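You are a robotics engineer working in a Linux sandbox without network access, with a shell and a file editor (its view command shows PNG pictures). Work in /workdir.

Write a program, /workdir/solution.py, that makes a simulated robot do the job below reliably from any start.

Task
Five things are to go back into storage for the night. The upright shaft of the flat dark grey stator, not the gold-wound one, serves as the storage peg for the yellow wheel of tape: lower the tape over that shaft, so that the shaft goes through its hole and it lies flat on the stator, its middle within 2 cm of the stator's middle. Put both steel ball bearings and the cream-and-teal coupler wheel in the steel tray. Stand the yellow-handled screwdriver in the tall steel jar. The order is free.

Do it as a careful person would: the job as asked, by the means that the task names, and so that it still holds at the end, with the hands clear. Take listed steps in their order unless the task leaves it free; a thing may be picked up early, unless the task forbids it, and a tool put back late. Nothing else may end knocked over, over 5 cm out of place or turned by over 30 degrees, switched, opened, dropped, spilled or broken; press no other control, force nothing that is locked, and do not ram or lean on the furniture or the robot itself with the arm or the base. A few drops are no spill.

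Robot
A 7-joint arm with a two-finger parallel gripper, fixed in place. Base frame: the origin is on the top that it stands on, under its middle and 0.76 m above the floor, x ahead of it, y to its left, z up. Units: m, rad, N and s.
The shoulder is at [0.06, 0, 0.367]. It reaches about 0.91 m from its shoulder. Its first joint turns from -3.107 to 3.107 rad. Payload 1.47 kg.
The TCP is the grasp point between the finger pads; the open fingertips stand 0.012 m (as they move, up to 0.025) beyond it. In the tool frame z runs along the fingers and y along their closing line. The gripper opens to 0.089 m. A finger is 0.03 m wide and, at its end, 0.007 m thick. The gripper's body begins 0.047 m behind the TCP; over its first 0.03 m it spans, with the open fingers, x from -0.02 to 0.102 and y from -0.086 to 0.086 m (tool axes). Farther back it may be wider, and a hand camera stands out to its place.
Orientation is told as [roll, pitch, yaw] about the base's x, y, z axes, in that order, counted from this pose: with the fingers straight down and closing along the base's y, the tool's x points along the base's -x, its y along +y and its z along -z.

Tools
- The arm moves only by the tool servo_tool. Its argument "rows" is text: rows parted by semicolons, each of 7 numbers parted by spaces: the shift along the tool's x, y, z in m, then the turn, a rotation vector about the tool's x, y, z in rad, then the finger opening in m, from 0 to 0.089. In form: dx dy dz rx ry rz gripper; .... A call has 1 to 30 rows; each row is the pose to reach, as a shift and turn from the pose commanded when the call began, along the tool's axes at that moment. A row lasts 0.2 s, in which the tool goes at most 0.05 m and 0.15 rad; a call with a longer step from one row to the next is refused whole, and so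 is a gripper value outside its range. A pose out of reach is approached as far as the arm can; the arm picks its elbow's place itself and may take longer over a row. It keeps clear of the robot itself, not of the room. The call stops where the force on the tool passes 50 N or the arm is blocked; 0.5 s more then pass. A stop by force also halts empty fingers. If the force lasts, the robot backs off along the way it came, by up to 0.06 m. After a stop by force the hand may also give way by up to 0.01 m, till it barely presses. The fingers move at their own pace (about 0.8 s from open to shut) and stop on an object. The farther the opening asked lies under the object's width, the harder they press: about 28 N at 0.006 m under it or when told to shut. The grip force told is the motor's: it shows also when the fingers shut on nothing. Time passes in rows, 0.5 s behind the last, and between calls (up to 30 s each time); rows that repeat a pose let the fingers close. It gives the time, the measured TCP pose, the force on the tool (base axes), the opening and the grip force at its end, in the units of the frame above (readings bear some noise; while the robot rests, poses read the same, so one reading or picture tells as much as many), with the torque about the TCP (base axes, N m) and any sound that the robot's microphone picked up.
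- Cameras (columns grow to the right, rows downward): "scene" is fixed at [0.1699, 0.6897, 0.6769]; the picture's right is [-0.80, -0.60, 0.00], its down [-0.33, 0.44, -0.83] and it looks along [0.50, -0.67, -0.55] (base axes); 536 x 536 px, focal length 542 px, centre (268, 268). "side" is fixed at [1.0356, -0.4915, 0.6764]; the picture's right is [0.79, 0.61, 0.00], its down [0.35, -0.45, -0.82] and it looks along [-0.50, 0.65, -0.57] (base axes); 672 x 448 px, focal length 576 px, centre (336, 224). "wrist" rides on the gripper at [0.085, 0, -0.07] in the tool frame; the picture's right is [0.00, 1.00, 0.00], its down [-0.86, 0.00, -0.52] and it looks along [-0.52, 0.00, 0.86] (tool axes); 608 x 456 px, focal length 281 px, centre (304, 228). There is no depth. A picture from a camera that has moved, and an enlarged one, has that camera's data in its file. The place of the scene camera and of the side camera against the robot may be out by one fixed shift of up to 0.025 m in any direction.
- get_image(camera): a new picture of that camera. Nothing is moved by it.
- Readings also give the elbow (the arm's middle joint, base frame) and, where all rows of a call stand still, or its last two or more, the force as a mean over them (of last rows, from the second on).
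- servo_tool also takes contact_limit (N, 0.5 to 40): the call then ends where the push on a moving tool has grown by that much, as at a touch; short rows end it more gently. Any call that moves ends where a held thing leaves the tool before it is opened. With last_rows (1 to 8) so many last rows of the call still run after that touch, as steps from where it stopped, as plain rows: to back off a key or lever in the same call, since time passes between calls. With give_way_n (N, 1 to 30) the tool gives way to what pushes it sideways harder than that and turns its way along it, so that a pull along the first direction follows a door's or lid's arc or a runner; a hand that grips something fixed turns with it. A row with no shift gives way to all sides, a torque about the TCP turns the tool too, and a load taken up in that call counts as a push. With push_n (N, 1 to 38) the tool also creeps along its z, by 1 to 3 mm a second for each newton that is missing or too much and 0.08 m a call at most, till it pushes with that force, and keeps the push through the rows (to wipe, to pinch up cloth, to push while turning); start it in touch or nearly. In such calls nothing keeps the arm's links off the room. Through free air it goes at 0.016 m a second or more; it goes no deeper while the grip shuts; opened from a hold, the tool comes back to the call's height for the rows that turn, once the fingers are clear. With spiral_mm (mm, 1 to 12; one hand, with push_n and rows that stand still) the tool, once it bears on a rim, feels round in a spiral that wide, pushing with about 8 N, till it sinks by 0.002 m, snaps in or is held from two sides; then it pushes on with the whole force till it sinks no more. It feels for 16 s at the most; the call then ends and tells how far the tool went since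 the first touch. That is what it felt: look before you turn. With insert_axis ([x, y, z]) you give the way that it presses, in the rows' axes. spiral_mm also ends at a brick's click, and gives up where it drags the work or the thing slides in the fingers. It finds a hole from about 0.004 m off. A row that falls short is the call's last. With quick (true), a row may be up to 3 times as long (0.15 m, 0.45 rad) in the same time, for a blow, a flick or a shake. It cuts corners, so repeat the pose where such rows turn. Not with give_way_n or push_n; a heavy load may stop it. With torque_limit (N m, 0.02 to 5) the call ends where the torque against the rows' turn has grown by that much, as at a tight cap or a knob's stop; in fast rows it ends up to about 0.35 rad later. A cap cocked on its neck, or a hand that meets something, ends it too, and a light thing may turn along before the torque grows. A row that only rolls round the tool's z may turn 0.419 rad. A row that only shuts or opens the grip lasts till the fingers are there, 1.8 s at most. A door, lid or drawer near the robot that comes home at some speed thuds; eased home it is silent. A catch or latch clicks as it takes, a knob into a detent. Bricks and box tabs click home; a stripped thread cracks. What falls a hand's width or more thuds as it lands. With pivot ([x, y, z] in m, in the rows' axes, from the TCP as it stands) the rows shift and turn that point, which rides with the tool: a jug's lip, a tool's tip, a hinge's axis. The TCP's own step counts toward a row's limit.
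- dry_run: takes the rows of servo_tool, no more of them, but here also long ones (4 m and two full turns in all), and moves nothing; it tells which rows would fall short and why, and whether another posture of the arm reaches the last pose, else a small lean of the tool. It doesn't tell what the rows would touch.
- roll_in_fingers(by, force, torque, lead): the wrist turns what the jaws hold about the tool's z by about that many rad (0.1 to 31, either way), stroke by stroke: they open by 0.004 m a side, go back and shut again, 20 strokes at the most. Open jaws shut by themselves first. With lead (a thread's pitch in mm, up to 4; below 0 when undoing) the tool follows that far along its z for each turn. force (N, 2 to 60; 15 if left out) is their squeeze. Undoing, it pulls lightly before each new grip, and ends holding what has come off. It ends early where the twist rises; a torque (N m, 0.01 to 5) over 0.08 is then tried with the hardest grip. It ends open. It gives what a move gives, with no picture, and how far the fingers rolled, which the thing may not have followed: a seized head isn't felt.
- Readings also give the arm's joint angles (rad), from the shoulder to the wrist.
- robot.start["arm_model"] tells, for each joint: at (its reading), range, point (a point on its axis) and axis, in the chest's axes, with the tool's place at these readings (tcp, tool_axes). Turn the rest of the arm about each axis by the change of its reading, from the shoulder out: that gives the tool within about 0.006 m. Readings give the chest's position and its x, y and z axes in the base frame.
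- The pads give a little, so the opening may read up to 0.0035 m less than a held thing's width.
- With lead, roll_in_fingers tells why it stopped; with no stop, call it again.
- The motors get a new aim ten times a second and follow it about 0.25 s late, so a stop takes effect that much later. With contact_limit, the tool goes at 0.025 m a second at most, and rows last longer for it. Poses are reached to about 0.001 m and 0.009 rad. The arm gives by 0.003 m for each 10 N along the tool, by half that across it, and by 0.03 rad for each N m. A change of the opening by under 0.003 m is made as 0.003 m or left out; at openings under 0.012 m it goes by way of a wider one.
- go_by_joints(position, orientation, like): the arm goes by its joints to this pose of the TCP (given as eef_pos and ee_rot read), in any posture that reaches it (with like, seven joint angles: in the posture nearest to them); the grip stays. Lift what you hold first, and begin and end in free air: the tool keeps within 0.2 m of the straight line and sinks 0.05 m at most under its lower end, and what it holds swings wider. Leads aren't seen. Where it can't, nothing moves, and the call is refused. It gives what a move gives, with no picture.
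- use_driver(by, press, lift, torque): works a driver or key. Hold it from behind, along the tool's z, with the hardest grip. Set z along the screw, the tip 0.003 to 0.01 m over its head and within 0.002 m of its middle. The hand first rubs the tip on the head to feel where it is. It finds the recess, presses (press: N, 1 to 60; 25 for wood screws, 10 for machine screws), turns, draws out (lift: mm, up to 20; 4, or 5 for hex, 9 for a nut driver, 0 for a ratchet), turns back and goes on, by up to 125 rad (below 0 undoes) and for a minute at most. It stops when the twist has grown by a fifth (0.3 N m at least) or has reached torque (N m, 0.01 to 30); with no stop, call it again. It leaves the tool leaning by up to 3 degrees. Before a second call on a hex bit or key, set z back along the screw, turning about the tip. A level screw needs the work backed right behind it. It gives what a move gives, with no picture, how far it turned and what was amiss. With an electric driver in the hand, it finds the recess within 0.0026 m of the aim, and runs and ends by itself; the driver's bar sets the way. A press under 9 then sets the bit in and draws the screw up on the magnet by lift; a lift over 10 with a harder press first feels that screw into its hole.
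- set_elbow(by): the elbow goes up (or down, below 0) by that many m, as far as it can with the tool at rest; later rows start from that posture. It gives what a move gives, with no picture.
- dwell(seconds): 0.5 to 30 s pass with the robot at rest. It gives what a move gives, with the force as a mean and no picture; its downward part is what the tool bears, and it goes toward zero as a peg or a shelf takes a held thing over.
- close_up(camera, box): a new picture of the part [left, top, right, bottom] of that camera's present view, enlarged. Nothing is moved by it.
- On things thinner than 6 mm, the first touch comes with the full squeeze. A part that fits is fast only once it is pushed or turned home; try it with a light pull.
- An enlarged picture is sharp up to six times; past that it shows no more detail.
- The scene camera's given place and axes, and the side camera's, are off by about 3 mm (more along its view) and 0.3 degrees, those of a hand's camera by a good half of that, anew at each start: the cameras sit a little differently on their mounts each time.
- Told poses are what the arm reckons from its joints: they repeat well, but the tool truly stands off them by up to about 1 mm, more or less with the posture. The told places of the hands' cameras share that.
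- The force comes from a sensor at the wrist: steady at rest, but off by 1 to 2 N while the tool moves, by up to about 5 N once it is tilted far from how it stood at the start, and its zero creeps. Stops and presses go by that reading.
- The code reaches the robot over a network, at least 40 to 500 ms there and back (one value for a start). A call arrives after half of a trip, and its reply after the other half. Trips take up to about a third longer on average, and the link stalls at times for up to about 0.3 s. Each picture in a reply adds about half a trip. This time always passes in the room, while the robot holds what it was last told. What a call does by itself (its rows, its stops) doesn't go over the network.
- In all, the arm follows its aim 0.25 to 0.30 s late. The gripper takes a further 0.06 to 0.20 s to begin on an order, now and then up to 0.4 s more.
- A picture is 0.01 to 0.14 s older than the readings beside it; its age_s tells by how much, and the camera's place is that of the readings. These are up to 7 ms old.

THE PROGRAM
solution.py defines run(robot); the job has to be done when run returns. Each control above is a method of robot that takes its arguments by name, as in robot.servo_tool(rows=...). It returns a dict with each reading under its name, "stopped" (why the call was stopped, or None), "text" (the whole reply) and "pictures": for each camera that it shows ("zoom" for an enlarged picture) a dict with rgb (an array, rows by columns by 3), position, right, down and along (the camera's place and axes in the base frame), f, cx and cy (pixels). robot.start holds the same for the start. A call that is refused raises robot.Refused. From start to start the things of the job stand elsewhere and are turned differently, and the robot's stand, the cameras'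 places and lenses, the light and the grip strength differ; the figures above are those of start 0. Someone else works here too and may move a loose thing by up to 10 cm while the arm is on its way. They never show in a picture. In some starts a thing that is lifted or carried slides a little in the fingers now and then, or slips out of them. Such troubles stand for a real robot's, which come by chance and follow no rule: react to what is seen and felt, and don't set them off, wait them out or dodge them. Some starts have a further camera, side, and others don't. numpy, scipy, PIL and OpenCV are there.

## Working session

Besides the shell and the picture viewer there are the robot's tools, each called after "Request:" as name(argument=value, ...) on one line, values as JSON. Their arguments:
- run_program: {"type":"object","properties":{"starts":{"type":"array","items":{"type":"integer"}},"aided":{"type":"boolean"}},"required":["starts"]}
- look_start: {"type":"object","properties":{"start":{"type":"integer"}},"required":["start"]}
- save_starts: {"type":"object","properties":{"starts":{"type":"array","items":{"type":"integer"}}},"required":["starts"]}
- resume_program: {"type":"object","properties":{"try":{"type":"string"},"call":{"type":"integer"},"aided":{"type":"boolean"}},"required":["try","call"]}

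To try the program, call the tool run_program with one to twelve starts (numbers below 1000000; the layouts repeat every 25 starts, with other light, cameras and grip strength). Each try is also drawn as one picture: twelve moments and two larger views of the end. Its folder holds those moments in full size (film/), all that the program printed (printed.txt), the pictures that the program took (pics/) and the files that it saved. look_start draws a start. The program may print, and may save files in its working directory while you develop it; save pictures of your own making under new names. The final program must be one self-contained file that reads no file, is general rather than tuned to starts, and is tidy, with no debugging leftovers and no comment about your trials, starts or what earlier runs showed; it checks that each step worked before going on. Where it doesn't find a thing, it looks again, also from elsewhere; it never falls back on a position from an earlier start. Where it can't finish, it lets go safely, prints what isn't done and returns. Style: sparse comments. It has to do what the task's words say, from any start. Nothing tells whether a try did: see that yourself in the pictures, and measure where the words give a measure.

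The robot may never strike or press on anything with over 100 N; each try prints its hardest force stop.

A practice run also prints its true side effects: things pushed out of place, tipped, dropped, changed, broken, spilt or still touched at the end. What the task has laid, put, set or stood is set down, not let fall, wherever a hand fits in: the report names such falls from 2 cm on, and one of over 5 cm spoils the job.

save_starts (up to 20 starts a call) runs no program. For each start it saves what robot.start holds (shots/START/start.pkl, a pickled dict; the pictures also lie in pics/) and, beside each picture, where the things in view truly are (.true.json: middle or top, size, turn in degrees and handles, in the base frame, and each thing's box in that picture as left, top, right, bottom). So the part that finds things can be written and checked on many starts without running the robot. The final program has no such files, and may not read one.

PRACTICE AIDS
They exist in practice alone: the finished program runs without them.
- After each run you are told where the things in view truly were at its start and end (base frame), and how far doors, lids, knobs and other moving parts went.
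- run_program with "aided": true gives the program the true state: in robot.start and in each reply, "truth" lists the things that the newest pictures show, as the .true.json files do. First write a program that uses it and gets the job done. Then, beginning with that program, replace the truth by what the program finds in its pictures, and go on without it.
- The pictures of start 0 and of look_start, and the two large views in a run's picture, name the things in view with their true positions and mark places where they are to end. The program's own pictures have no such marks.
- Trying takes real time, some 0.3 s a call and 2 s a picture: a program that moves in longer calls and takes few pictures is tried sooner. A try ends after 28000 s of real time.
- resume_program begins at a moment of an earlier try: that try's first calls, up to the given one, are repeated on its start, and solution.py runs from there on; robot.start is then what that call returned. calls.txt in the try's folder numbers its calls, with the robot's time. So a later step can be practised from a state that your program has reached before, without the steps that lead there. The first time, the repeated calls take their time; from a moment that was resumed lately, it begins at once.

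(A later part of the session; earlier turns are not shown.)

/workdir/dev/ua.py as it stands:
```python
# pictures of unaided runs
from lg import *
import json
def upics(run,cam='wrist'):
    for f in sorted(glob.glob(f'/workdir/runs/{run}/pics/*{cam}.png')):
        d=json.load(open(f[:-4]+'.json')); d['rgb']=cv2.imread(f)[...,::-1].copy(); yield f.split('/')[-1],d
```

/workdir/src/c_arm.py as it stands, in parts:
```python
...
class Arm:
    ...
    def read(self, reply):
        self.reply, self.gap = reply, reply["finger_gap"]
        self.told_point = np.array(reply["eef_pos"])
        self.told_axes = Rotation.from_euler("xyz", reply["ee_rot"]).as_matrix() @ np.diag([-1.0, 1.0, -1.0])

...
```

```bash
cd /workdir; cat src/d_job.py
```

```text
# ---------------------------------------------------------------- the job

COUNT = {"stator": 1, "tray": 1, "jar": 1, "stand": 1, "coupler": 1, "tape": 1, "bearing": 2, "driver": 1}
HOME = {"bearing": "tray", "coupler": "tray", "tape": "stator", "driver": "jar"}
NAMES = {"coupler": "the coupler", "tape": "the tape", "bearing": "a ball bearing", "driver": "the screwdriver"}
WIDTH = {"coupler": 0.049, "tape": 0.0515, "bearing": 0.0315, "driver": 0.022}
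# How high above a thing's foot the fingertips stay.
TIP_HEIGHT = {"coupler": 0.009, "tape": 0.006, "bearing": 0.002, "driver": 0.002}
# Places to look from: swing from the middle of the work, distance out, height and tilt.
STATIONS = ((0.0, 0.74, 0.34, 0.7), (0.0, 0.58, 0.34, 0.55), (0.0, 0.42, 0.36, 0.3), (-0.12, 0.68, 0.36, 0.9),
            (0.25, 0.66, 0.36, 0.6), (0.35, 0.42, 0.34, 0.2), (-0.3, 0.4, 0.3, 0.15), (-0.25, 0.62, 0.28, 0.45))
# The driver's handle: distance from the tip and radius.
HANDLE = ((0.184, 0.009), (0.235, 0.0113), (0.259, 0.0112), (0.268, 0.0078))
SWINGS = np.arange(-2.7, 2.71, 0.1)
# Ways to open the hand round a thing: cost, spare opening and how far the pads are set off its middle.
GRIPS = ((0.0, 0.02, 0.0), (0.6, 0.012, 0.0), (2.0, 0.014, 0.005), (2.0, 0.014, -0.005),
         (3.5, 0.014, 0.011), (3.5, 0.014, -0.011))
DISCS = ("coupler", "tape", "bearing")
SLANT = 0.4
MOST_SETBACKS = 6


@dataclass
class Load:
    """A thing in the fingers: its foot (the driver's tip) and the way up from there, in the tool frame."""
    kind: str
    foot: np.ndarray
    axis: np.ndarray
    taken_at: np.ndarray
    leans: list

    def parts(self):
        """Points round each convex part."""
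        if self.kind == "driver":
            shapes = ([(height, BLADE_RADIUS) for height in np.linspace(0, NECK, 16)], HANDLE)
        else:
            shapes = ([(0, RADIUS[self.kind]), (TOP[self.kind], RADIUS[self.kind])],)
        across = np.array([0.0, 1.0, 0.0])
        spokes = unit(np.arange(16) * np.pi / 8) @ [across, np.cross(across, self.axis)]
        return [np.concatenate([self.foot + height * self.axis + radius * spokes for height, radius in shape])
                for shape in shapes]

    def follow_swivel(self, picture, point, axes):
        """The driver can swivel between the pads: fit its handle to the yellow in the picture; gives the change."""
        yellow = ramp(yellowness(picture.log), 0.2, 0.6) - 0.5
        length = -self.foot[0] / self.axis[0]
        pivot = self.foot + length * self.axis
        handle = self.parts()[1] - pivot

        def cover(angle):
            corners = (Rotation.from_rotvec([0, angle, 0]).apply(handle) + pivot) @ axes.T + point
            return max(yellow[picture.mask(corners + aside * axes[:, 1])].sum() for aside in (-0.0015, 0, 0.0015))

        angle = max(np.arange(-1.0, 1.0, 0.02), key=cover)
        self.axis = Rotation.from_rotvec([0, angle, 0]).apply(self.axis)
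        self.foot = pivot - length * self.axis
        return abs(angle)


def strongest(sightings):
    """The best sightings, as many of each kind as there are."""
    things = []
    for thing in sorted(sightings, key=lambda sighting: -sighting.score):
        same = [other for other in things if other.kind == thing.kind]
        if len(same) < COUNT[thing.kind] and all(dist(thing.xy, other.xy) > 0.025 for other in same):
            things.append(thing)
    return things


def first(things, kind):
    return next((thing for thing in things if thing.kind == kind), None)


def lacking(sightings):
    """Kinds not yet seen for sure. A driver that stands in the jar can look faintly like a lying one."""
    sure = [thing.kind for thing in strongest(sightings) if thing.kind != "driver" or thing.score > 0.9]
    return [kind for kind, count in COUNT.items() if sure.count(kind) < count]


def in_tray(thing, tray):
    return tray is not None and bool(np.all(np.abs(turn2(thing.xy - tray.xy, -tray.angle)) < TRAY_HALF - 0.012))


def sight(picture, kind, things):
    """Every thing of a kind in a picture, be it on the bench, in the tray or on the stator."""
    found = [thing for thing in find(picture, kind, picture.position, 0.42) if dist(thing.xy, SHOULDER[:2]) < 1.0]
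    home = first(things, HOME.get(kind))
    if home and home.kind == "tray":
        found = ([thing for thing in found if not in_tray(thing, home)]
                 + [thing for thing in find(picture, kind, home.xy, 0.13, TRAY_FLOOR, 0.75) if in_tray(thing, home)])
    elif home and home.kind == "stator":
        found = ([thing for thing in found if dist(thing.xy, home.xy) > 0.08]
                 + [thing for thing in find(picture, kind, home.xy, 0.07, home.top) if dist(thing.xy, home.xy) < 0.07])
    return found


def levelled(thing, things, pictures):
    """A disc may have landed on another thing: it lies at the height where the pictures agree on its place."""
    def agreement(option):
        return sum(found.score for view in pictures
                   for found in search(view, thing.kind, FINDERS[thing.kind], option.xy, 0.004, option.base, ease=0.6))

    options = []
    for support in things:
        if thing.kind in DISCS and support.kind != thing.kind and thing.base + 0.005 < support.top < 0.04:
            xy = thing.xy + (thing.eye[:2] - thing.xy) * (support.top - thing.base) / (thing.eye[2] - thing.top)
            if clearance(np.array([[*xy, support.top]]), blocks_of(support)) < 0.006:
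                options.append(replace(thing, xy=xy, base=support.top))
    return next((option for option in options if agreement(option) > agreement(thing) + 0.5), thing)


def middle_direction(things):
    azimuths = [azimuth(thing.xy) for thing in things]
    return (min(azimuths) + max(azimuths)) / 2


def viewpoint(thing, back, height, swing=0.0):
    """A pose from which the thing shows above the fingers in the picture."""
    far, heading = dist(thing.xy, SHOULDER[:2]), azimuth(thing.xy) + swing
    out = max(far - back, 0.45)
    tilt = 0.3 + np.arctan2(far - out, height + 0.1 - thing.top)
    return pose_at(np.r_[SHOULDER[:2] + out * unit(heading), height], heading, tilt)


class Job:
    def __init__(self, robot):
        self.robot, self.arm = robot, Arm(robot)
        self.things, self.load, self.direction = [], None, 0.0
        self.first_views, self.first_discs = [], []
        self.setbacks, self.dice = Counter(), np.random.default_rng(0)

    # ------------------------------------------------------------ what is where

    def one(self, kind):
        return first(self.things, kind)

    def blocks(self, without=None):
        return ROBOT_BLOCKS + [b for thing in self.things if thing is not without for b in blocks_of(thing)]

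    def stored(self, thing):
        home = self.one(HOME[thing.kind])
        if thing.kind == "tape":
            return home is not None and thing.base > 0 and not thing.edgewise and dist(thing.xy, home.xy) < 0.018
        return thing.standing if thing.kind == "driver" else in_tray(thing, home)

    def undone(self):
        done = Counter(thing.kind for thing in self.things if thing.kind in HOME and self.stored(thing))
        return [kind for kind in HOME for _ in range(COUNT[kind] - done[kind])]

    def look(self):
        return self.arm.look(self.load.parts() if self.load else ())

    def station(self, swing, out, height, tilt):
        heading = self.direction + swing
        return pose_at(np.r_[SHOULDER[:2] + out * unit(heading), height], heading, tilt)

    def unfold(self):
        """Find where the work lies, first by the fixed cameras, and bring the hand over it."""
        arm = self.arm
        pictures = [Picture(data) for name, data in self.robot.start["pictures"].items() if name != "wrist"]
        seen = [thing for picture in pictures for kind in ("coupler", "tape", "stator")
                for thing in find(picture, kind, np.array([0.4, 0.0]), 0.75)[:1]]
        if seen:
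            self.direction = float(np.median([azimuth(thing.xy) for thing in seen]))
        arm.move(np.r_[SHOULDER[:2] + 0.35 * unit(azimuth(arm.pose)), 0.43, arm.pose[3:]])
        if not arm.jump(self.station(*STATIONS[2])):
            self.travel(self.station(*STATIONS[2]))
        picture = self.look()
        seen = strongest([thing for kind in COUNT for thing in sight(picture, kind, [])])
        if seen:
            self.direction = middle_direction(seen)

    def viewpoints(self, seen):
        """Over the bench, then over the home of whatever is still missing, then from the sides."""
        yield from (self.station(*station) for station in STATIONS[:3])
        for kind, aim in product(HOME, ((0.12, 0.34, 0.08), (0.2, 0.32, -0.08))):
            home = first(strongest(seen), HOME[kind])
            if home and kind in lacking(seen):
                yield viewpoint(home, *aim)
        yield from (self.station(*station) for station in STATIONS[3:])

    def survey(self):
        """Look from one place after another until everything has been seen."""
        arm, pictures, unsearched, seen = self.arm, [], [], []
        arm.opening = OPEN
        for pose in self.viewpoints(seen):
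            if not arm.follow(self.route(arm.pose, pose)) and arm.twisted():
                self.untwist()
                arm.follow(self.route(arm.pose, pose))
            picture = self.look()
            pictures.append(picture)
            unsearched.append(picture)
            seen += [t for thing in self.things if not (thing.standing or thing.edgewise)
                     for t in find_in_place(picture, thing)]
            if len(pictures) >= 3:
                for kind in lacking(seen):
                    seen += [thing for view in unsearched for thing in sight(view, kind, strongest(seen))]
                seen[:] = [levelled(thing, strongest(seen), pictures) for thing in seen]
                unsearched = []
                if first(seen, "jar") and "driver" in lacking(seen):
                    seen += find_standing(pictures, first(strongest(seen), "jar"))
            if not lacking(seen):
                break
        found = strongest(seen)
        if self.first_views:
            found = [fit_tape(pictures, thing) if thing.kind == "tape" else thing for thing in found]
        else:
            self.first_views, self.first_discs = pictures, [thing for thing in found if thing.kind in DISCS]
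        hidden = [thing for thing in self.things if thing.kind not in HOME and not first(found, thing.kind)]
        self.things = found + hidden
        for kind in DISCS:
            if kind in lacking(found) and self.one(HOME[kind]) and self.first_discs:
                self.things += strongest(self.find_tipped(kind, pictures))[:1]
        if self.things:
            self.direction = middle_direction(self.things)
        say("survey", len(pictures), self.direction, self.things)
        if arm.twisted():
            self.untwist()

    def find_tipped(self, kind, pictures):
        """A disc that slipped may stand on its edge, somewhere near the way to its home."""
        ways = np.concatenate([np.linspace(disc.xy, self.one(HOME[kind]).xy, 10) for disc in self.first_discs])
        blocks = self.blocks(self.one(HOME[kind]))
        found = [thing for thing in find_edgewise(pictures, self.first_views, self.first_discs, kind, ways.mean(0))
                 if np.linalg.norm(ways - thing.xy, axis=1).min() < 0.12
                 and clearance(np.array([[*thing.xy, 0.0]]), blocks) > 0]
        if kind == "tape":
            found = [fit_tape(pictures, thing) for thing in found[:4]]
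        return [thing for thing in found if thing.score > 0.45]

    def see_again(self, thing, picture):
        """Correct a thing's place from a picture; gives how far it had moved, or None if it isn't seen."""
        others = [other for other in self.things if other.kind == thing.kind and other is not thing]
        found = (find_in_place(picture, levelled(thing, self.things, [picture]))
                 or [t for t in find(picture, thing.kind, thing.xy, 0.13, thing.base)
                     if all(dist(t.xy, other.xy) > 0.015 for other in others)])
        say("see", thing, found)
        if not found:
            return None
        moved = dist(thing.xy, found[0].xy)
        thing.xy, thing.angle, thing.base, thing.eye = found[0].xy, found[0].angle, found[0].base, found[0].eye
        return moved

    # ------------------------------------------------------------ moving about

    def ranked(self, options, kind):
        """Options by their cost; after a setback the order is shaken, so that another one is tried."""
        shake = 0.4 * self.setbacks[kind]
        return [option[1:] for option in sorted(options, key=lambda option: option[0] + shake * self.dice.random())]

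    def route(self, start, goal, without=None):
        """The lowest way to a pose that clears everything: straight, or else up, across and down."""
        hand, blocks = hand_points(max(self.arm.gap, self.arm.opening)), self.blocks(without)
        body = np.concatenate([hand] + (self.load.parts() if self.load else []))

        def free(pose):
            points = to_world(pose, body)
            return points[:, 2].min() > 0.038 and clearance(points, blocks) > 0.009

        if all(map(free, [start] + between(start, goal, 0.015, 0.1))):
            return [goal]
        for height in max(start[2], goal[2]) + np.arange(0, 0.3, 0.01):
            up, down = (raised(pose, height - pose[2]) for pose in (start, goal))
            across = [up] + between(up, down, 0.015, 0.1)
            if all(map(free, across)):
                # A load comes down again as soon as it can.
                while self.load and across and free(raised(across[-1], goal[2] - height)):
                    down = across.pop()
                way = [up, down, raised(down, goal[2] - height), goal]
                return [b for a, b in zip([start] + way, way) if dist(a, b) > 1e-6] or [goal]
        raise Trouble("no free way for the hand")

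    def travel(self, goal, without=None):
        self.arm.move(*self.route(self.arm.pose, goal, without), step=0.03 if self.load else 0.04)
        self.check_grip()

    def untwist(self):
        """Renew the arm's posture, high over the middle of the bench where the hand may swing."""
        pose = self.station(*STATIONS[1])
        self.arm.follow(self.route(self.arm.pose, pose))
        if dist(self.arm.pose[:3], pose[:3]) < 0.06:
            self.arm.jump(pose)

    # ------------------------------------------------------------ picking up

    def grasp_pose(self, thing, heading, tilt, aside):
        widest = thing.base + (RADIUS[thing.kind] if thing.edgewise else TOP[thing.kind] - 0.003)
        height = thing.base + TIP_HEIGHT[thing.kind] + 0.015 * abs(np.sin(tilt))
        height += 0.008 * (thing.edgewise and thing.kind == "tape")
        pose = pose_at(np.r_[thing.xy, height], heading, tilt)
        aside *= 2.5 if thing.kind == "driver" else 1.6 if thing.edgewise else 1
        pose[:2] += (max(widest - height, 0) * np.tan(tilt) + aside) * unit(heading)
< truncated lines 294-301 >
...         for way in (-1, 1) for slant in np.linspace(SLANT, 0, 5)]
        headings = azimuth(thing.xy) + SWINGS if flats is None else flats + np.arange(8) * np.pi / 4
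        if thing.edgewise:
            headings = thing.angle + np.arange(0, 2 * np.pi, np.pi / 2 if thing.kind == "coupler" else np.pi)
        # A far tray is reached with a tilted hand, so the coupler, which goes in last, is gripped that way.
        wanted = 0.36 * ramp(dist(self.one("tray").xy, SHOULDER[:2]), 0.68, 0.77) if thing.kind == "coupler" else 0.0
        return [(3 * abs(tilt - wanted), heading, tilt) for heading in headings for tilt in 0.12 * np.arange(-2, 4)]

    def plan_grasp(self, thing, picture=None):
        """The pose and the opening that leave the most room round the hand."""
        kind, outward, blocks = thing.kind, azimuth(thing.xy), self.blocks(thing)
        flats = flats_angle(picture, thing) if picture and kind == "coupler" else None
        clutter = clutter_points(picture, thing.xy) - thing.xy if picture else np.zeros((0, 2))
        clutter = clutter[np.linalg.norm(clutter, axis=1) > RADIUS[kind] + 0.004]
        options = []
        for extra, spare, aside in GRIPS:
            opening = WIDTH[kind] + spare
            points = hand_points(opening)
            for cost, heading, tilt in self.grasp_ways(thing, flats):
                pose = self.grasp_pose(thing, heading, tilt, aside)
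                shallow = kind == "bearing" and not thing.edgewise and aside * tilt < -0.0013
                if shallow or abs(pose[3] - outward) > 2.75 or not (in_reach(pose) and in_reach(raised(pose, 0.09))):
                    continue
                room = clearance(to_world(pose, points), blocks)
                along, across = np.abs(turn2(clutter, -heading)).T
                under = np.sum((along < 0.018) & (across < opening / 2 + 0.012))
                cost += (3 * ramp(room, 0.018, 0.0) + min(under / 30, 1.5) + 0.25 * abs(pose[3] - outward)
                         + 0.3 * abs(pose[3] - self.arm.pose[3]) * bool(picture) + extra
                         + 0.5 * ramp(stretch(pose), 0.62, 0.636))
                if room > 0.002:
                    options.append((cost, pose, opening))
        if not options:
            raise Trouble("there is no room to grip it")
        return self.ranked(options, kind)[0]

    def approach(self, thing):
        """Hover over a thing, following it if it has been moved; gives the picture from there."""
        for _ in range(4):
            view = raised(self.plan_grasp(thing)[0], 0.1)
            view[4] = max(view[4], 0.0)
            self.travel(view)
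            picture = self.look()
            moved = self.see_again(thing, picture)
            if moved is None:
                break
            if moved < 0.02:
                return picture
        raise Trouble("it is not where it was")

    def pick(self, thing):
        arm, kind = self.arm, thing.kind
        pose, arm.opening = self.plan_grasp(thing, None if thing.edgewise else self.approach(thing))
        say("grasp", pose, arm.opening)
        self.travel(raised(pose, max(thing.top, TOP["tray"]) - thing.base + 0.008), thing)
        if arm.feel(pose) and arm.pose[2] > pose[2] + 0.003:
            raise Trouble("the fingers met something on their way down")
        arm.grip(0.014 if thing.edgewise else WIDTH[kind] - 0.012)
        foot, axis = np.r_[thing.xy, thing.base], UP
        if kind == "driver":
            foot = np.r_[thing.xy + HANDLE_MIDDLE * unit(thing.angle), BLADE_RADIUS]
            axis = normed(np.r_[thing.xy, thing.top] - foot)
        leans = np.arange(-2, 8) / 10
        if thing.edgewise:
            way = np.cos(pose[3] - thing.angle) if kind == "tape" else 0.0
            leans = [lean for lean in (-0.55, 0.55, 0.7) if lean * way >= 0]
        self.load = Load(kind, to_tool(arm.pose, foot) * [1, 0, 1], normed(axis @ frame(arm.pose) * [1, 0, 1]),
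                         arm.pose, leans)
        self.things.remove(thing)
        self.check_grip()
        say("load", self.load.foot, self.load.axis, bool(self.look()))
        arm.move(raised(arm.pose, 0.105 if kind == "driver" else 0.046 - thing.base), step=0.03)
        self.check_grip()

    def holding(self):
        return self.load is not None and self.arm.opening + 0.005 < self.arm.gap < WIDTH[self.load.kind] + 0.005

    def check_grip(self):
        if self.load and not self.holding():
            raise Trouble("it is not in the fingers")

    def check_swivel(self, picture):
        self.check_grip()
        change = self.load.follow_swivel(picture, self.arm.told_point, self.arm.told_axes)
        say("swivel", change, self.load.foot, self.load.axis)
        return change

    # ------------------------------------------------------------ setting down

    def holding_pose(self, foot, heading, lean=0.0):
        """The pose that puts the load's foot on a point, with the load level or leaning a little."""
        pose = pose_at(foot, heading, np.arctan2(self.load.axis[0], -self.load.axis[2]) + lean)
        pose[:3] -= frame(pose) @ self.load.foot
        return pose

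    def set_down(self, pose, early, force=3.0):
        """Lower the load till it is felt to rest, at most `early` above the pose."""
        touched = self.arm.feel(raised(pose, -0.024), force)
        say("touch", touched, self.arm.pose[2] - pose[2])
        self.check_grip()
        if not touched or self.arm.pose[2] > pose[2] + early:
            raise Trouble("it did not come to rest where it should")

    def release(self, thing, spare=0.014):
        self.arm.grip(WIDTH[self.load.kind] + spare)
        self.load = None
        self.things.append(thing)

    def plan_spot(self, spots, floor):
        """Of spots with their costs, the best one with room. A disc held on edge is leant so that it tips flat."""
        kind, options = self.load.kind, []
        radius, others = RADIUS[kind], [thing for thing in self.things if thing.kind in HOME]
        for cost, xy in spots:
            apart = min([dist(xy, thing.xy) - radius - RADIUS[thing.kind] for thing in others] + [1.0])
            cost += ramp(apart, 0.03, 0.0) + 2 * dist(xy, SHOULDER[:2])
            options += [(cost + 3 * abs(lean) + 0.2 * abs(heading - self.arm.pose[3]), xy, heading, lean)
                        for heading in azimuth(xy) + SWINGS[::3] for lean in self.load.leans if apart > 0.005]
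        points, blocks = hand_points(WIDTH[kind] + 0.014), self.blocks()
        for room, (xy, heading, lean) in product((0.008, 0.003), self.ranked(options, kind)):
            pose = self.holding_pose(np.r_[xy, floor + radius * abs(np.sin(lean))], heading, lean)
            if in_reach(pose) and in_reach(raised(pose, 0.1)) and clearance(to_world(pose, points), blocks) > room:
                say("spot", pose)
                return pose, Thing(kind, xy, base=floor)
        raise Trouble("there is no free spot for it")

    def lay(self, pose, thing):
        self.set_down(pose, early=0.016)
        self.release(thing)
        self.arm.move(raised(self.arm.pose, 0.06))

    def put_in_tray(self):
        tray, inner = self.one("tray"), TRAY_HALF - RADIUS[self.load.kind]
        grid = np.array(list(product(np.linspace(-1, 1, 13), np.linspace(-1, 1, 9)))) * (inner - 0.014)
        costs = ramp(np.min(inner - np.abs(grid), axis=1), 0.028, 0.01)
        for _ in range(3):
            pose, thing = self.plan_spot(zip(costs, tray.xy + turn2(grid, tray.angle)), TRAY_FLOOR)
            self.travel(raised(pose, TOP["tray"] + 0.007))
            if (self.see_again(tray, self.look()) or 0) < 0.018:
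                break
        self.lay(pose, thing)

    def lay_flat(self):
        pose, thing = self.plan_spot([(2.0 * (disc.kind == "bearing"), disc.xy) for disc in self.first_discs], 0.0)
        self.travel(raised(pose, 0.042))
        self.lay(pose, thing)

    def plan_over_shaft(self):
        stator = self.one("stator")
        points, blocks = hand_points(WIDTH["tape"] + 0.014), self.blocks(stator)
        options = []
        for swing in SWINGS:
            pose = self.holding_pose(np.r_[stator.xy, stator.top], azimuth(stator.xy) + swing)
            room = clearance(to_world(pose, points), blocks)
            if room > 0.004 and in_reach(pose) and in_reach(raised(pose, 0.1)):
                cost = 3 * ramp(room, 0.02, 0.0) + 0.3 * abs(pose[3] - self.arm.pose[3]) + 0.2 * abs(swing)
                options.append((cost, pose))
        if not options:
            raise Trouble("there is no room over the stator")
        return self.ranked(options, "tape")[0][0]

    def put_on_shaft(self):
        arm, stator = self.arm, self.one("stator")
        over = SHAFT_TOP + 0.01 - stator.top
        for _ in range(3):
            pose = self.plan_over_shaft()
            self.travel(raised(pose, over) - np.r_[0.035 * unit(pose[3]), np.zeros(4)])
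            moved = self.see_again(stator, self.look())
            if moved is None:
                raise Trouble("the stator is not where it was")
            if moved < 0.015:
                break
        pose = self.holding_pose(np.r_[stator.xy, stator.top], pose[3])
        arm.move(raised(pose, over - 0.004))
        self.set_down(pose, early=0.01, force=2.5)
        self.release(Thing("tape", stator.xy, base=stator.top))
        arm.move(raised(arm.pose, 0.07))

    def driver_pose(self, tip, side, toward, lean):
        """The pose that holds the driver with its tip on a point, leaning toward a direction."""
        up = np.r_[np.sin(lean) * unit(toward), np.cos(lean)]
        ahead = np.r_[unit(toward + side * np.pi / 2), 0]
        across = np.array([0.0, np.sign(self.load.axis[0]), 0.0])
        held = np.array([self.load.axis, across, np.cross(self.load.axis, across)])
        axes = np.array([up, np.cross(ahead, up), ahead]).T @ held
        return tilted_pose(tip - axes @ self.load.foot, axes)

    def plan_jar(self):
        """The way over the jar, and the poses with the tip on its floor and with the driver leaning on its rim."""
        jar, blocks = self.one("jar"), self.blocks()
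        points, outward = hand_points(WIDTH["driver"] + 0.03), azimuth(jar.xy)
        resting = np.arctan2(JAR_FOOT + JAR_MOUTH - 0.014, jar.top - JAR_FLOOR)
        steps = ((0.0, jar.top + 0.02, 0.35), (0.02, JAR_FLOOR, 0.35), (JAR_FOOT - 0.006, JAR_FLOOR + 0.002, resting))
        options = []
        for side, swing in product((1, -1), np.arange(-0.3, 1.3, 0.1)):
            toward = outward - side * (np.pi / 2 + swing)
            poses = [self.driver_pose(np.r_[jar.xy - back * unit(toward), z], side, toward, lean)
                     for back, z, lean in steps]
            room = min(clearance(to_world(pose, points), blocks) for pose in poses)
            far = max(map(stretch, poses))
            if room > 0.006 and far < 0.636:
                options.append((2 * ramp(room, 0.03, 0.0) + abs(poses[1][3] - azimuth(poses[1]))
                                + ramp(far, 0.61, 0.636) + 0.4 * (side < 0), *poses))
        for entry, floor, rest in self.ranked(options, "driver")[:12]:
            way = self.route(self.arm.pose, entry)
            if self.arm.can_reach(way + [floor, rest]):
                return way, floor, rest
        raise Trouble("the jar is out of reach")

    def put_in_jar(self):
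        arm, jar = self.arm, self.one("jar")
        self.check_swivel(self.look())
        for aim in ((0.17, 0.39), (0.22, 0.4, 0.1), (0.22, 0.4, -0.1)):
            self.travel(viewpoint(jar, *aim))
            picture = self.look()
            self.check_swivel(picture)
            if self.see_again(jar, picture) is not None:
                break
        else:
            raise Trouble("the jar is not where it was")
        for _ in range(3):
            way, floor, rest = self.plan_jar()
            say("jar poses", way, floor, rest)
            arm.move(*way, step=0.03)
            if self.check_swivel(self.look()) < 0.07:
                break
        if arm.feel(floor + 0.2 * (way[-1] - floor)):
            raise Trouble("its tip met something on the way into the jar")
        self.set_down(floor, early=0.022)
        if not steel_below(self.look(), jar):
            raise Trouble("its tip is not in the jar")
        arm.move(raised(arm.pose, 0.002), raised(rest, arm.pose[2] - floor[2]), step=0.012)
        handle = to_world(arm.pose, self.load.foot + HANDLE_MIDDLE * self.load.axis)
        self.release(Thing("driver", handle[:2], np.arctan2(*(jar.xy - handle[:2])[::-1]), base=handle[2]), spare=0.03)
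        arm.move(arm.pose - np.r_[0.08 * frame(arm.pose)[:, 2], np.zeros(3)], step=0.02)

    def let_go(self):
        """Lay what is still held back where it was taken from, and lift the hand clear."""
        arm = self.arm
        if self.holding():
            lowest = to_world(self.load.taken_at, np.concatenate(self.load.parts()))[:, 2].min()
            with suppress(Trouble):
                self.travel(raised(self.load.taken_at, 0.046 - lowest))
        if self.holding():
            arm.feel(raised(arm.pose, self.load.taken_at[2] - 0.012 - arm.pose[2]))
        if self.load:
            arm.grip(WIDTH[self.load.kind] + 0.014)
        self.load = None
        arm.follow([raised(arm.pose, max(0.0, 0.12 - arm.pose[2]))])

    # ------------------------------------------------------------ all of it

    def next_thing(self):
        waiting = [thing for kind in HOME for thing in self.things
                   if thing.kind == kind and self.one(HOME[kind]) and not self.stored(thing)
                   and self.setbacks[kind] < MOST_SETBACKS]
        return min(waiting, key=lambda thing: self.setbacks[thing.kind] // 4, default=None)

    def work(self):
        put = {"tray": self.put_in_tray, "stator": self.put_on_shaft, "jar": self.put_in_jar}
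        self.unfold()
        self.survey()
        if lacking(self.things):
            self.survey()
        while thing := self.next_thing():
            before = self.undone().count(thing.kind)
            try:
                self.pick(thing)
                if thing.edgewise and thing.kind == "tape":
                    self.lay_flat()
                else:
                    put[HOME[thing.kind]]()
            except Trouble as trouble:
                say("TROUBLE", thing.kind, trouble, bool(self.look()))
                print(f"Setback with {NAMES[thing.kind]}: {trouble}.")
                self.let_go()
            self.survey()
            self.setbacks[thing.kind] += self.undone().count(thing.kind) >= before


def run(robot):
    job = Job(robot)
    try:
        job.work()
    except (Trouble, robot.Refused) as trouble:
        print(f"Stopped early: {trouble}.")
        with suppress(Trouble, robot.Refused):
            job.let_go()
    for kind in job.undone():
        print(f"Not done: {NAMES[kind]} was not seen at its place at the {HOME[kind]}.")
```

```bash
cd /workdir; ls runs/024_start9084 runs/024_start9084/pics | head -40; cat runs/024_start9084/printed.txt; ls shots | head -50; ls shots/1 shots/1/pics; python3 - <<'E'
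import glob,json
f=sorted(glob.glob('/workdir/runs/024_start9084/pics/*.json'))[1]
print(f, open(f).read()[:800])
E
ls runs | cut -d_ -f1 | sort | uniq -c | tr '\n' ' '
```

```text
runs/024_start9084:
calls.txt
film
film.png
pics
printed.txt
solution.py

runs/024_start9084/pics:
000_scene.json
000_scene.png
000_side.json
000_side.png
000_wrist.json
000_wrist.png
004_wrist.json
004_wrist.png
007_wrist.json
007_wrist.png
009_wrist.json
009_wrist.png
011_wrist.json
011_wrist.png
014_wrist.json
014_wrist.png
016_wrist.json
016_wrist.png
019_wrist.json
019_wrist.png
021_wrist.json
021_wrist.png
024_wrist.json
024_wrist.png
026_wrist.json
026_wrist.png
029_wrist.json
029_wrist.png
031_wrist.json
031_wrist.png
034_wrist.json
Setback with a ball bearing: stopped in row 1: the held thing left the tool; the commanded pose is now the measured one.
Setback with a ball bearing: it is not in the fingers.
Not done: the coupler was not seen at its place at the tray.
0
1
10
11
12
13
14
15
16
17
18
19
2
20
21
22
23
24
25
26
27
28
29
3
30
31
32
33
34
35
36
37
38
39
4
5
6
7
8
9
shots/1:
pics
start.pkl

shots/1/pics:
000_scene.json
000_scene.png
000_scene.true.json
000_side.json
000_side.png
000_side.true.json
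000_wrist.json
000_wrist.png
000_wrist.true.json
/workdir/runs/024_start9084/pics/000_side.json {"position": [0.5629, -0.5869, 0.6227], "right": [0.9983, -0.0575, 0.0], "down": [-0.0302, -0.5247, -0.8508], "along": [0.0489, 0.8493, -0.5256], "f": 539.2, "cx": 336.0, "cy": 224.0, "age_s": 0.082}
      1 003       2 004       2 005      12 006       1 007       6 008       1 009       1 010       3 011       6 012       6 013       7 014       6 015      12 016       5 017       6 018       6 019       6 020      12 021       3 022      12 023      12 024 
```

```bash
cd /workdir/dev; cat > wb1.py <<'E'
from ua import *
import os
rows=[]
for d in sorted(glob.glob('/workdir/runs/02[134]_*'))+sorted(glob.glob('/workdir/runs/0[01]*')):
    run=d.split('/')[-1]
    st=run.split('start')[1]
    if any(r[0]==st for r in rows): continue
    P=list(upics(run))
    if len(P)<6: continue
    bands=[];wood=[]
    for name,p in P[:12]:
        L=np.log(p['rgb'].astype(np.float32)+12)
        h,w=L.shape[:2]
        b=np.median(L[h-5:h,w//2-50:w//2+50].reshape(-1,3),0); bands.append(b)
        if name[:3]!='000':
            m=np.median(L[60:330,60:-60].reshape(-1,3),0); wood.append(m)
    bands=np.array(bands); wood=np.array(wood)[:4]
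    c=lambda a:np.c_[a[:,0]-a[:,1],a[:,1]-a[:,2]]
    rows.append((st,c(bands),c(wood)))
    print('%6s band rg %.3f±%.3f gb %.3f±%.3f lum %3d..%3d| wood rg %.3f±%.3f gb %.3f±%.3f'%(st,*np.c_[np.median(c(bands),0),c(bands).std(0)].ravel(),*np.exp(np.percentile(bands[:,1],[0,100]))-12,*np.c_[np.median(c(wood),0),c(wood).std(0)].ravel()),P[1][1]['rgb'].shape,round(P[1][1]['f']))
E
python3 wb1.py
```

```text
    52 band rg 0.132±0.071 gb 0.121±0.047 lum  69..144| wood rg 0.290±0.040 gb 0.226±0.012 (456, 608, 3) 281
    53 band rg 0.020±0.015 gb -0.008±0.030 lum  87..184| wood rg 0.177±0.011 gb 0.159±0.022 (456, 608, 3) 281
    54 band rg 0.233±0.140 gb 0.161±0.103 lum  31..235| wood rg 0.216±0.023 gb 0.154±0.026 (456, 608, 3) 281
    55 band rg 0.030±0.055 gb 0.031±0.070 lum  68..155| wood rg 0.206±0.020 gb 0.162±0.030 (456, 608, 3) 281
    56 band rg 0.256±0.138 gb 0.174±0.101 lum  25..191| wood rg 0.218±0.018 gb 0.159±0.025 (456, 608, 3) 281
    57 band rg 0.012±0.020 gb -0.005±0.021 lum  87..210| wood rg 0.213±0.028 gb 0.165±0.021 (456, 608, 3) 281
    58 band rg 0.102±0.023 gb 0.039±0.034 lum  82..161| wood rg 0.254±0.010 gb 0.188±0.011 (456, 608, 3) 281
    59 band rg 0.084±0.024 gb 0.066±0.029 lum  68..158| wood rg 0.244±0.032 gb 0.180±0.027 (456, 608, 3) 281
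    60 band rg 0.012±0.027 gb -0.010±0.028 lum 101..187| wood rg 0.206±0.051 gb 0.153±0.042 (456, 608, 3) 281
    61 band rg 0.036±0.022 gb -0.003±0.028 lum  94..181| wood rg 0.237±0.030 gb 0.174±0.034 (456, 608, 3) 281
    62 band rg 0.011±0.026 gb 0.012±0.017 lum  77..188| wood rg 0.180±0.044 gb 0.209±0.079 (456, 608, 3) 281
    63 band rg 0.250±0.144 gb 0.166±0.105 lum  74..218| wood rg 0.242±0.023 gb 0.177±0.022 (456, 608, 3) 281
    64 band rg 0.038±0.051 gb 0.016±0.053 lum  84..155| wood rg 0.211±0.010 gb 0.144±0.015 (456, 608, 3) 281
    65 band rg 0.024±0.007 gb 0.038±0.028 lum 103..209| wood rg 0.199±0.049 gb 0.221±0.013 (456, 608, 3) 281
    66 band rg 0.020±0.016 gb -0.020±0.026 lum  90..180| wood rg 0.204±0.009 gb 0.139±0.025 (456, 608, 3) 281
    67 band rg 0.225±0.135 gb 0.183±0.098 lum  47..205| wood rg 0.217±0.017 gb 0.195±0.016 (456, 608, 3) 281
    68 band rg 0.076±0.032 gb 0.024±0.054 lum  99..169| wood rg 0.238±0.022 gb 0.159±0.022 (456, 608, 3) 281
    69 band rg 0.053±0.048 gb 0.057±0.048 lum  82..153| wood rg 0.196±0.013 gb 0.171±0.034 (456, 608, 3) 281
    70 band rg 0.020±0.025 gb 0.003±0.030 lum 103..202| wood rg 0.195±0.021 gb 0.182±0.025 (456, 608, 3) 281
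    71 band rg 0.085±0.028 gb 0.043±0.042 lum  84..150| wood rg 0.255±0.013 gb 0.193±0.036 (456, 608, 3) 281
    72 band rg 0.082±0.040 gb 0.066±0.028 lum  80..148| wood rg 0.226±0.013 gb 0.209±0.021 (456, 608, 3) 281
    73 band rg 0.014±0.018 gb -0.014±0.018 lum  97..228| wood rg 0.186±0.023 gb 0.137±0.028 (456, 608, 3) 281
    74 band rg 0.236±0.167 gb 0.187±0.071 lum  39..161| wood rg 0.239±0.030 gb 0.184±0.026 (456, 608, 3) 281
    75 band rg 0.046±0.046 gb 0.024±0.047 lum  66..130| wood rg 0.193±0.018 gb 0.153±0.024 (456, 608, 3) 281
 10085 band rg 0.081±0.037 gb 0.062±0.055 lum  74..134| wood rg 0.245±0.052 gb 0.194±0.038 (456, 608, 3) 281
  1076 band rg 0.077±0.032 gb 0.050±0.033 lum  78..164| wood rg 0.241±0.021 gb 0.184±0.032 (456, 608, 3) 281
 11086 band rg 0.043±0.036 gb 0.020±0.044 lum  73..138| wood rg 0.219±0.029 gb 0.177±0.036 (456, 608, 3) 281
 12087 band rg 0.084±0.024 gb 0.057±0.045 lum  78..127| wood rg 0.228±0.058 gb 0.229±0.088 (456, 608, 3) 281
  2077 band rg 0.167±0.117 gb 0.179±0.090 lum  25..162| wood rg 0.232±0.035 gb 0.185±0.016 (456, 608, 3) 281
  3078 band rg 0.111±0.038 gb 0.085±0.046 lum  78..166| wood rg 0.238±0.015 gb 0.204±0.023 (456, 608, 3) 281
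  4079 band rg 0.068±0.025 gb 0.026±0.046 lum  84..155| wood rg 0.225±0.022 gb 0.153±0.025 (456, 608, 3) 281
  5080 band rg 0.060±0.039 gb 0.043±0.051 lum  66..136| wood rg 0.233±0.025 gb 0.199±0.033 (456, 608, 3) 281
  6081 band rg 0.015±0.010 gb -0.019±0.028 lum 116..201| wood rg 0.209±0.016 gb 0.138±0.028 (456, 608, 3) 281
  7082 band rg 0.235±0.118 gb 0.164±0.089 lum  21..136| wood rg 0.222±0.025 gb 0.168±0.016 (456, 608, 3) 281
  8083 band rg 0.149±0.023 gb 0.076±0.041 lum  77..127| wood rg 0.315±0.012 gb 0.211±0.018 (456, 608, 3) 281
  9084 band rg -0.134±0.032 gb -0.062±0.043 lum 113..168| wood rg 0.044±0.032 gb 0.083±0.025 (456, 608, 3) 281
     0 band rg 0.059±0.024 gb 0.108±0.009 lum 106..123| wood rg 0.218±0.019 gb 0.194±0.014 (456, 608, 3) 281
     1 band rg 0.233±0.131 gb 0.168±0.094 lum  43..189| wood rg 0.194±0.054 gb 0.151±0.024 (456, 608, 3) 281
     2 band rg -0.011±0.016 gb -0.008±0.021 lum  98..217| wood rg 0.171±0.025 gb 0.170±0.025 (456, 608, 3) 281
     3 band rg 0.182±0.043 gb 0.122±0.044 lum  66..116| wood rg 0.331±0.024 gb 0.238±0.022 (456, 608, 3) 281
     4 band rg 0.050±0.038 gb 0.077±0.041 lum  77..141| wood rg 0.216±0.036 gb 0.147±0.023 (456, 608, 3) 281
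     5 band rg 0.031±0.041 gb 0.050±0.048 lum  69..145| wood rg 0.201±0.036 gb 0.166±0.026 (456, 608, 3) 281
     6 band rg 0.038±0.041 gb 0.049±0.040 lum  69..148| wood rg 0.189±0.019 gb 0.156±0.028 (456, 608, 3) 281
     7 band rg 0.044±0.050 gb 0.042±0.069 lum  69..150| wood rg 0.216±0.019 gb 0.165±0.015 (456, 608, 3) 281
    10 band rg 0.065±0.043 gb 0.039±0.042 lum  78..158| wood rg 0.221±0.068 gb 0.177±0.038 (456, 608, 3) 281
    11 band rg 0.024±0.028 gb 0.040±0.026 lum 109..194| wood rg 0.202±0.075 gb 0.196±0.020 (456, 608, 3) 281
    12 band rg 0.005±0.028 gb 0.000±0.014 lum 144..255| wood rg 0.004±0.019 gb 0.161±0.019 (456, 608, 3) 281
    13 band rg 0.154±0.046 gb 0.097±0.052 lum  61..148| wood rg 0.289±0.028 gb 0.208±0.024 (456, 608, 3) 281
     8 band rg 0.025±0.020 gb -0.005±0.018 lum  88..209| wood rg 0.204±0.020 gb 0.160±0.012 (456, 608, 3) 281
     9 band rg 0.071±0.039 gb 0.030±0.051 lum  82..148| wood rg 0.226±0.031 gb 0.183±0.041 (456, 608, 3) 281
    14 band rg 0.053±0.045 gb 0.031±0.043 lum  62..141| wood rg 0.231±0.018 gb 0.163±0.026 (456, 608, 3) 281
    15 band rg 0.033±0.012 gb 0.023±0.030 lum  92..200| wood rg 0.214±0.048 gb 0.196±0.021 (456, 608, 3) 281
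    16 band rg 0.238±0.125 gb 0.161±0.087 lum  25..158| wood rg 0.211±0.016 gb 0.191±0.026 (456, 608, 3) 281
    17 band rg 0.110±0.045 gb 0.067±0.046 lum  61..158| wood rg 0.235±0.023 gb 0.176±0.024 (456, 608, 3) 281
    18 band rg 0.058±0.036 gb 0.015±0.052 lum  92..150| wood rg 0.212±0.014 gb 0.156±0.022 (456, 608, 3) 281
    19 band rg 0.040±0.060 gb 0.067±0.040 lum  76..141| wood rg 0.186±0.008 gb 0.181±0.026 (456, 608, 3) 281
    20 band rg 0.143±0.126 gb 0.066±0.097 lum  40..176| wood rg 0.191±0.025 gb 0.147±0.028 (456, 608, 3) 281
    21 band rg -0.008±0.016 gb 0.035±0.026 lum 103..192| wood rg 0.200±0.020 gb 0.201±0.028 (456, 608, 3) 281
    22 band rg 0.033±0.039 gb 0.000±0.033 lum  78..155| wood rg 0.171±0.015 gb 0.129±0.026 (456, 608, 3) 281
    23 band rg 0.066±0.031 gb 0.052±0.022 lum 106..214| wood rg 0.238±0.023 gb 0.213±0.028 (456, 608, 3) 281
    24 band rg 0.037±0.025 gb 0.010±0.026 lum  88..206| wood rg 0.236±0.030 gb 0.166±0.025 (456, 608, 3) 281
    25 band rg 0.044±0.025 gb 0.021±0.029 lum  94..187| wood rg 0.226±0.021 gb 0.183±0.025 (456, 608, 3) 281
    28 band rg 0.036±0.010 gb 0.013±0.047 lum  98..193| wood rg 0.201±0.011 gb 0.185±0.019 (456, 608, 3) 281
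    29 band rg 0.052±0.025 gb -0.015±0.029 lum 109..224| wood rg 0.239±0.020 gb 0.140±0.026 (456, 608, 3) 281
    30 band rg 0.071±0.054 gb 0.025±0.063 lum  55..153| wood rg 0.223±0.031 gb 0.185±0.031 (456, 608, 3) 281
    31 band rg -0.006±0.010 gb -0.018±0.024 lum 141..206| wood rg 0.190±0.014 gb 0.143±0.024 (456, 608, 3) 281
    33 band rg 0.041±0.019 gb -0.004±0.046 lum  64..119| wood rg 0.197±0.015 gb 0.127±0.018 (456, 608, 3) 281
    40 band rg 0.046±0.010 gb 0.026±0.029 lum  94..184| wood rg 0.233±0.048 gb 0.197±0.032 (456, 608, 3) 281
    41 band rg 0.029±0.044 gb 0.015±0.049 lum  68..151| wood rg 0.167±0.014 gb 0.137±0.027 (456, 608, 3) 281
    42 band rg 0.079±0.043 gb 0.056±0.042 lum  73..158| wood rg 0.223±0.018 gb 0.191±0.023 (456, 608, 3) 281
    43 band rg 0.017±0.036 gb 0.067±0.046 lum  88..162| wood rg 0.197±0.016 gb 0.174±0.025 (456, 608, 3) 281
    44 band rg 0.049±0.023 gb 0.023±0.022 lum  96..205| wood rg 0.221±0.010 gb 0.183±0.024 (456, 608, 3) 281
    45 band rg 0.078±0.022 gb 0.043±0.026 lum 101..197| wood rg 0.254±0.019 gb 0.216±0.024 (456, 608, 3) 281
    46 band rg 0.104±0.039 gb 0.082±0.034 lum  84..142| wood rg 0.268±0.020 gb 0.205±0.022 (456, 608, 3) 281
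    47 band rg 0.021±0.021 gb -0.002±0.025 lum 116..242| wood rg 0.188±0.009 gb 0.170±0.022 (456, 608, 3) 281
    48 band rg 0.060±0.020 gb 0.018±0.024 lum  99..206| wood rg 0.230±0.021 gb 0.176±0.027 (456, 608, 3) 281
    49 band rg 0.056±0.024 gb 0.037±0.019 lum  87..191| wood rg 0.263±0.030 gb 0.215±0.033 (456, 608, 3) 281
    50 band rg 0.012±0.055 gb 0.023±0.043 lum  78..164| wood rg 0.172±0.019 gb 0.147±0.025 (456, 608, 3) 281
    51 band rg 0.088±0.035 gb 0.026±0.038 lum  68..153| wood rg 0.228±0.012 gb 0.163±0.026 (456, 608, 3) 281
```

Request:
save_starts(starts=[9084,20001,20002,20003,20004,20005,20006,20007,20008,20009,20010,20011,20012,20013,20014,20015,20016,20017,20018,20019])

```text
shots/9084: start.pkl, pics/000_scene.true.json, pics/000_wrist.true.json, pics/000_side.true.json
shots/20001: start.pkl, pics/000_scene.true.json, pics/000_wrist.true.json, pics/000_side.true.json
shots/20002: start.pkl, pics/000_scene.true.json, pics/000_wrist.true.json, pics/000_side.true.json
shots/20003: start.pkl, pics/000_scene.true.json, pics/000_wrist.true.json, pics/000_side.true.json
shots/20004: start.pkl, pics/000_scene.true.json, pics/000_wrist.true.json, pics/000_side.true.json
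shots/20005: start.pkl, pics/000_scene.true.json, pics/000_wrist.true.json, pics/000_side.true.json
shots/20006: start.pkl, pics/000_scene.true.json, pics/000_wrist.true.json, pics/000_side.true.json
shots/20007: start.pkl, pics/000_scene.true.json, pics/000_wrist.true.json, pics/000_side.true.json
shots/20008: start.pkl, pics/000_scene.true.json, pics/000_wrist.true.json, pics/000_side.true.json
shots/20009: start.pkl, pics/000_scene.true.json, pics/000_wrist.true.json, pics/000_side.true.json
shots/20010: start.pkl, pics/000_scene.true.json, pics/000_wrist.true.json, pics/000_side.true.json
shots/20011: start.pkl, pics/000_scene.true.json, pics/000_wrist.true.json, pics/000_side.true.json
shots/20012: start.pkl, pics/000_scene.true.json, pics/000_wrist.true.json, pics/000_side.true.json
shots/20013: start.pkl, pics/000_scene.true.json, pics/000_wrist.true.json, pics/000_side.true.json
shots/20014: start.pkl, pics/000_scene.true.json, pics/000_wrist.true.json, pics/000_side.true.json
shots/20015: start.pkl, pics/000_scene.true.json, pics/000_wrist.true.json, pics/000_side.true.json
shots/20016: start.pkl, pics/000_scene.true.json, pics/000_wrist.true.json, pics/000_side.true.json
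shots/20017: start.pkl, pics/000_scene.true.json, pics/000_wrist.true.json, pics/000_side.true.json
shots/20018: start.pkl, pics/000_scene.true.json, pics/000_wrist.true.json, pics/000_side.true.json
shots/20019: start.pkl, pics/000_scene.true.json, pics/000_wrist.true.json, pics/000_side.true.json
```

```bash
cd /workdir; python3 - <<'E'
import cv2,numpy as np
def g(r,n): return cv2.resize(cv2.imread(f'runs/{r}/pics/{n}.png'),(456,342))
rows=[np.hstack([g(r,'000_scene'),g(r,'007_wrist'),g(r,'011_wrist')]) for r in ('024_start9084','024_start8083','024_start6081')]
cv2.imwrite('v/a.png',np.vstack(rows))
E
```

```text
(no output)
```

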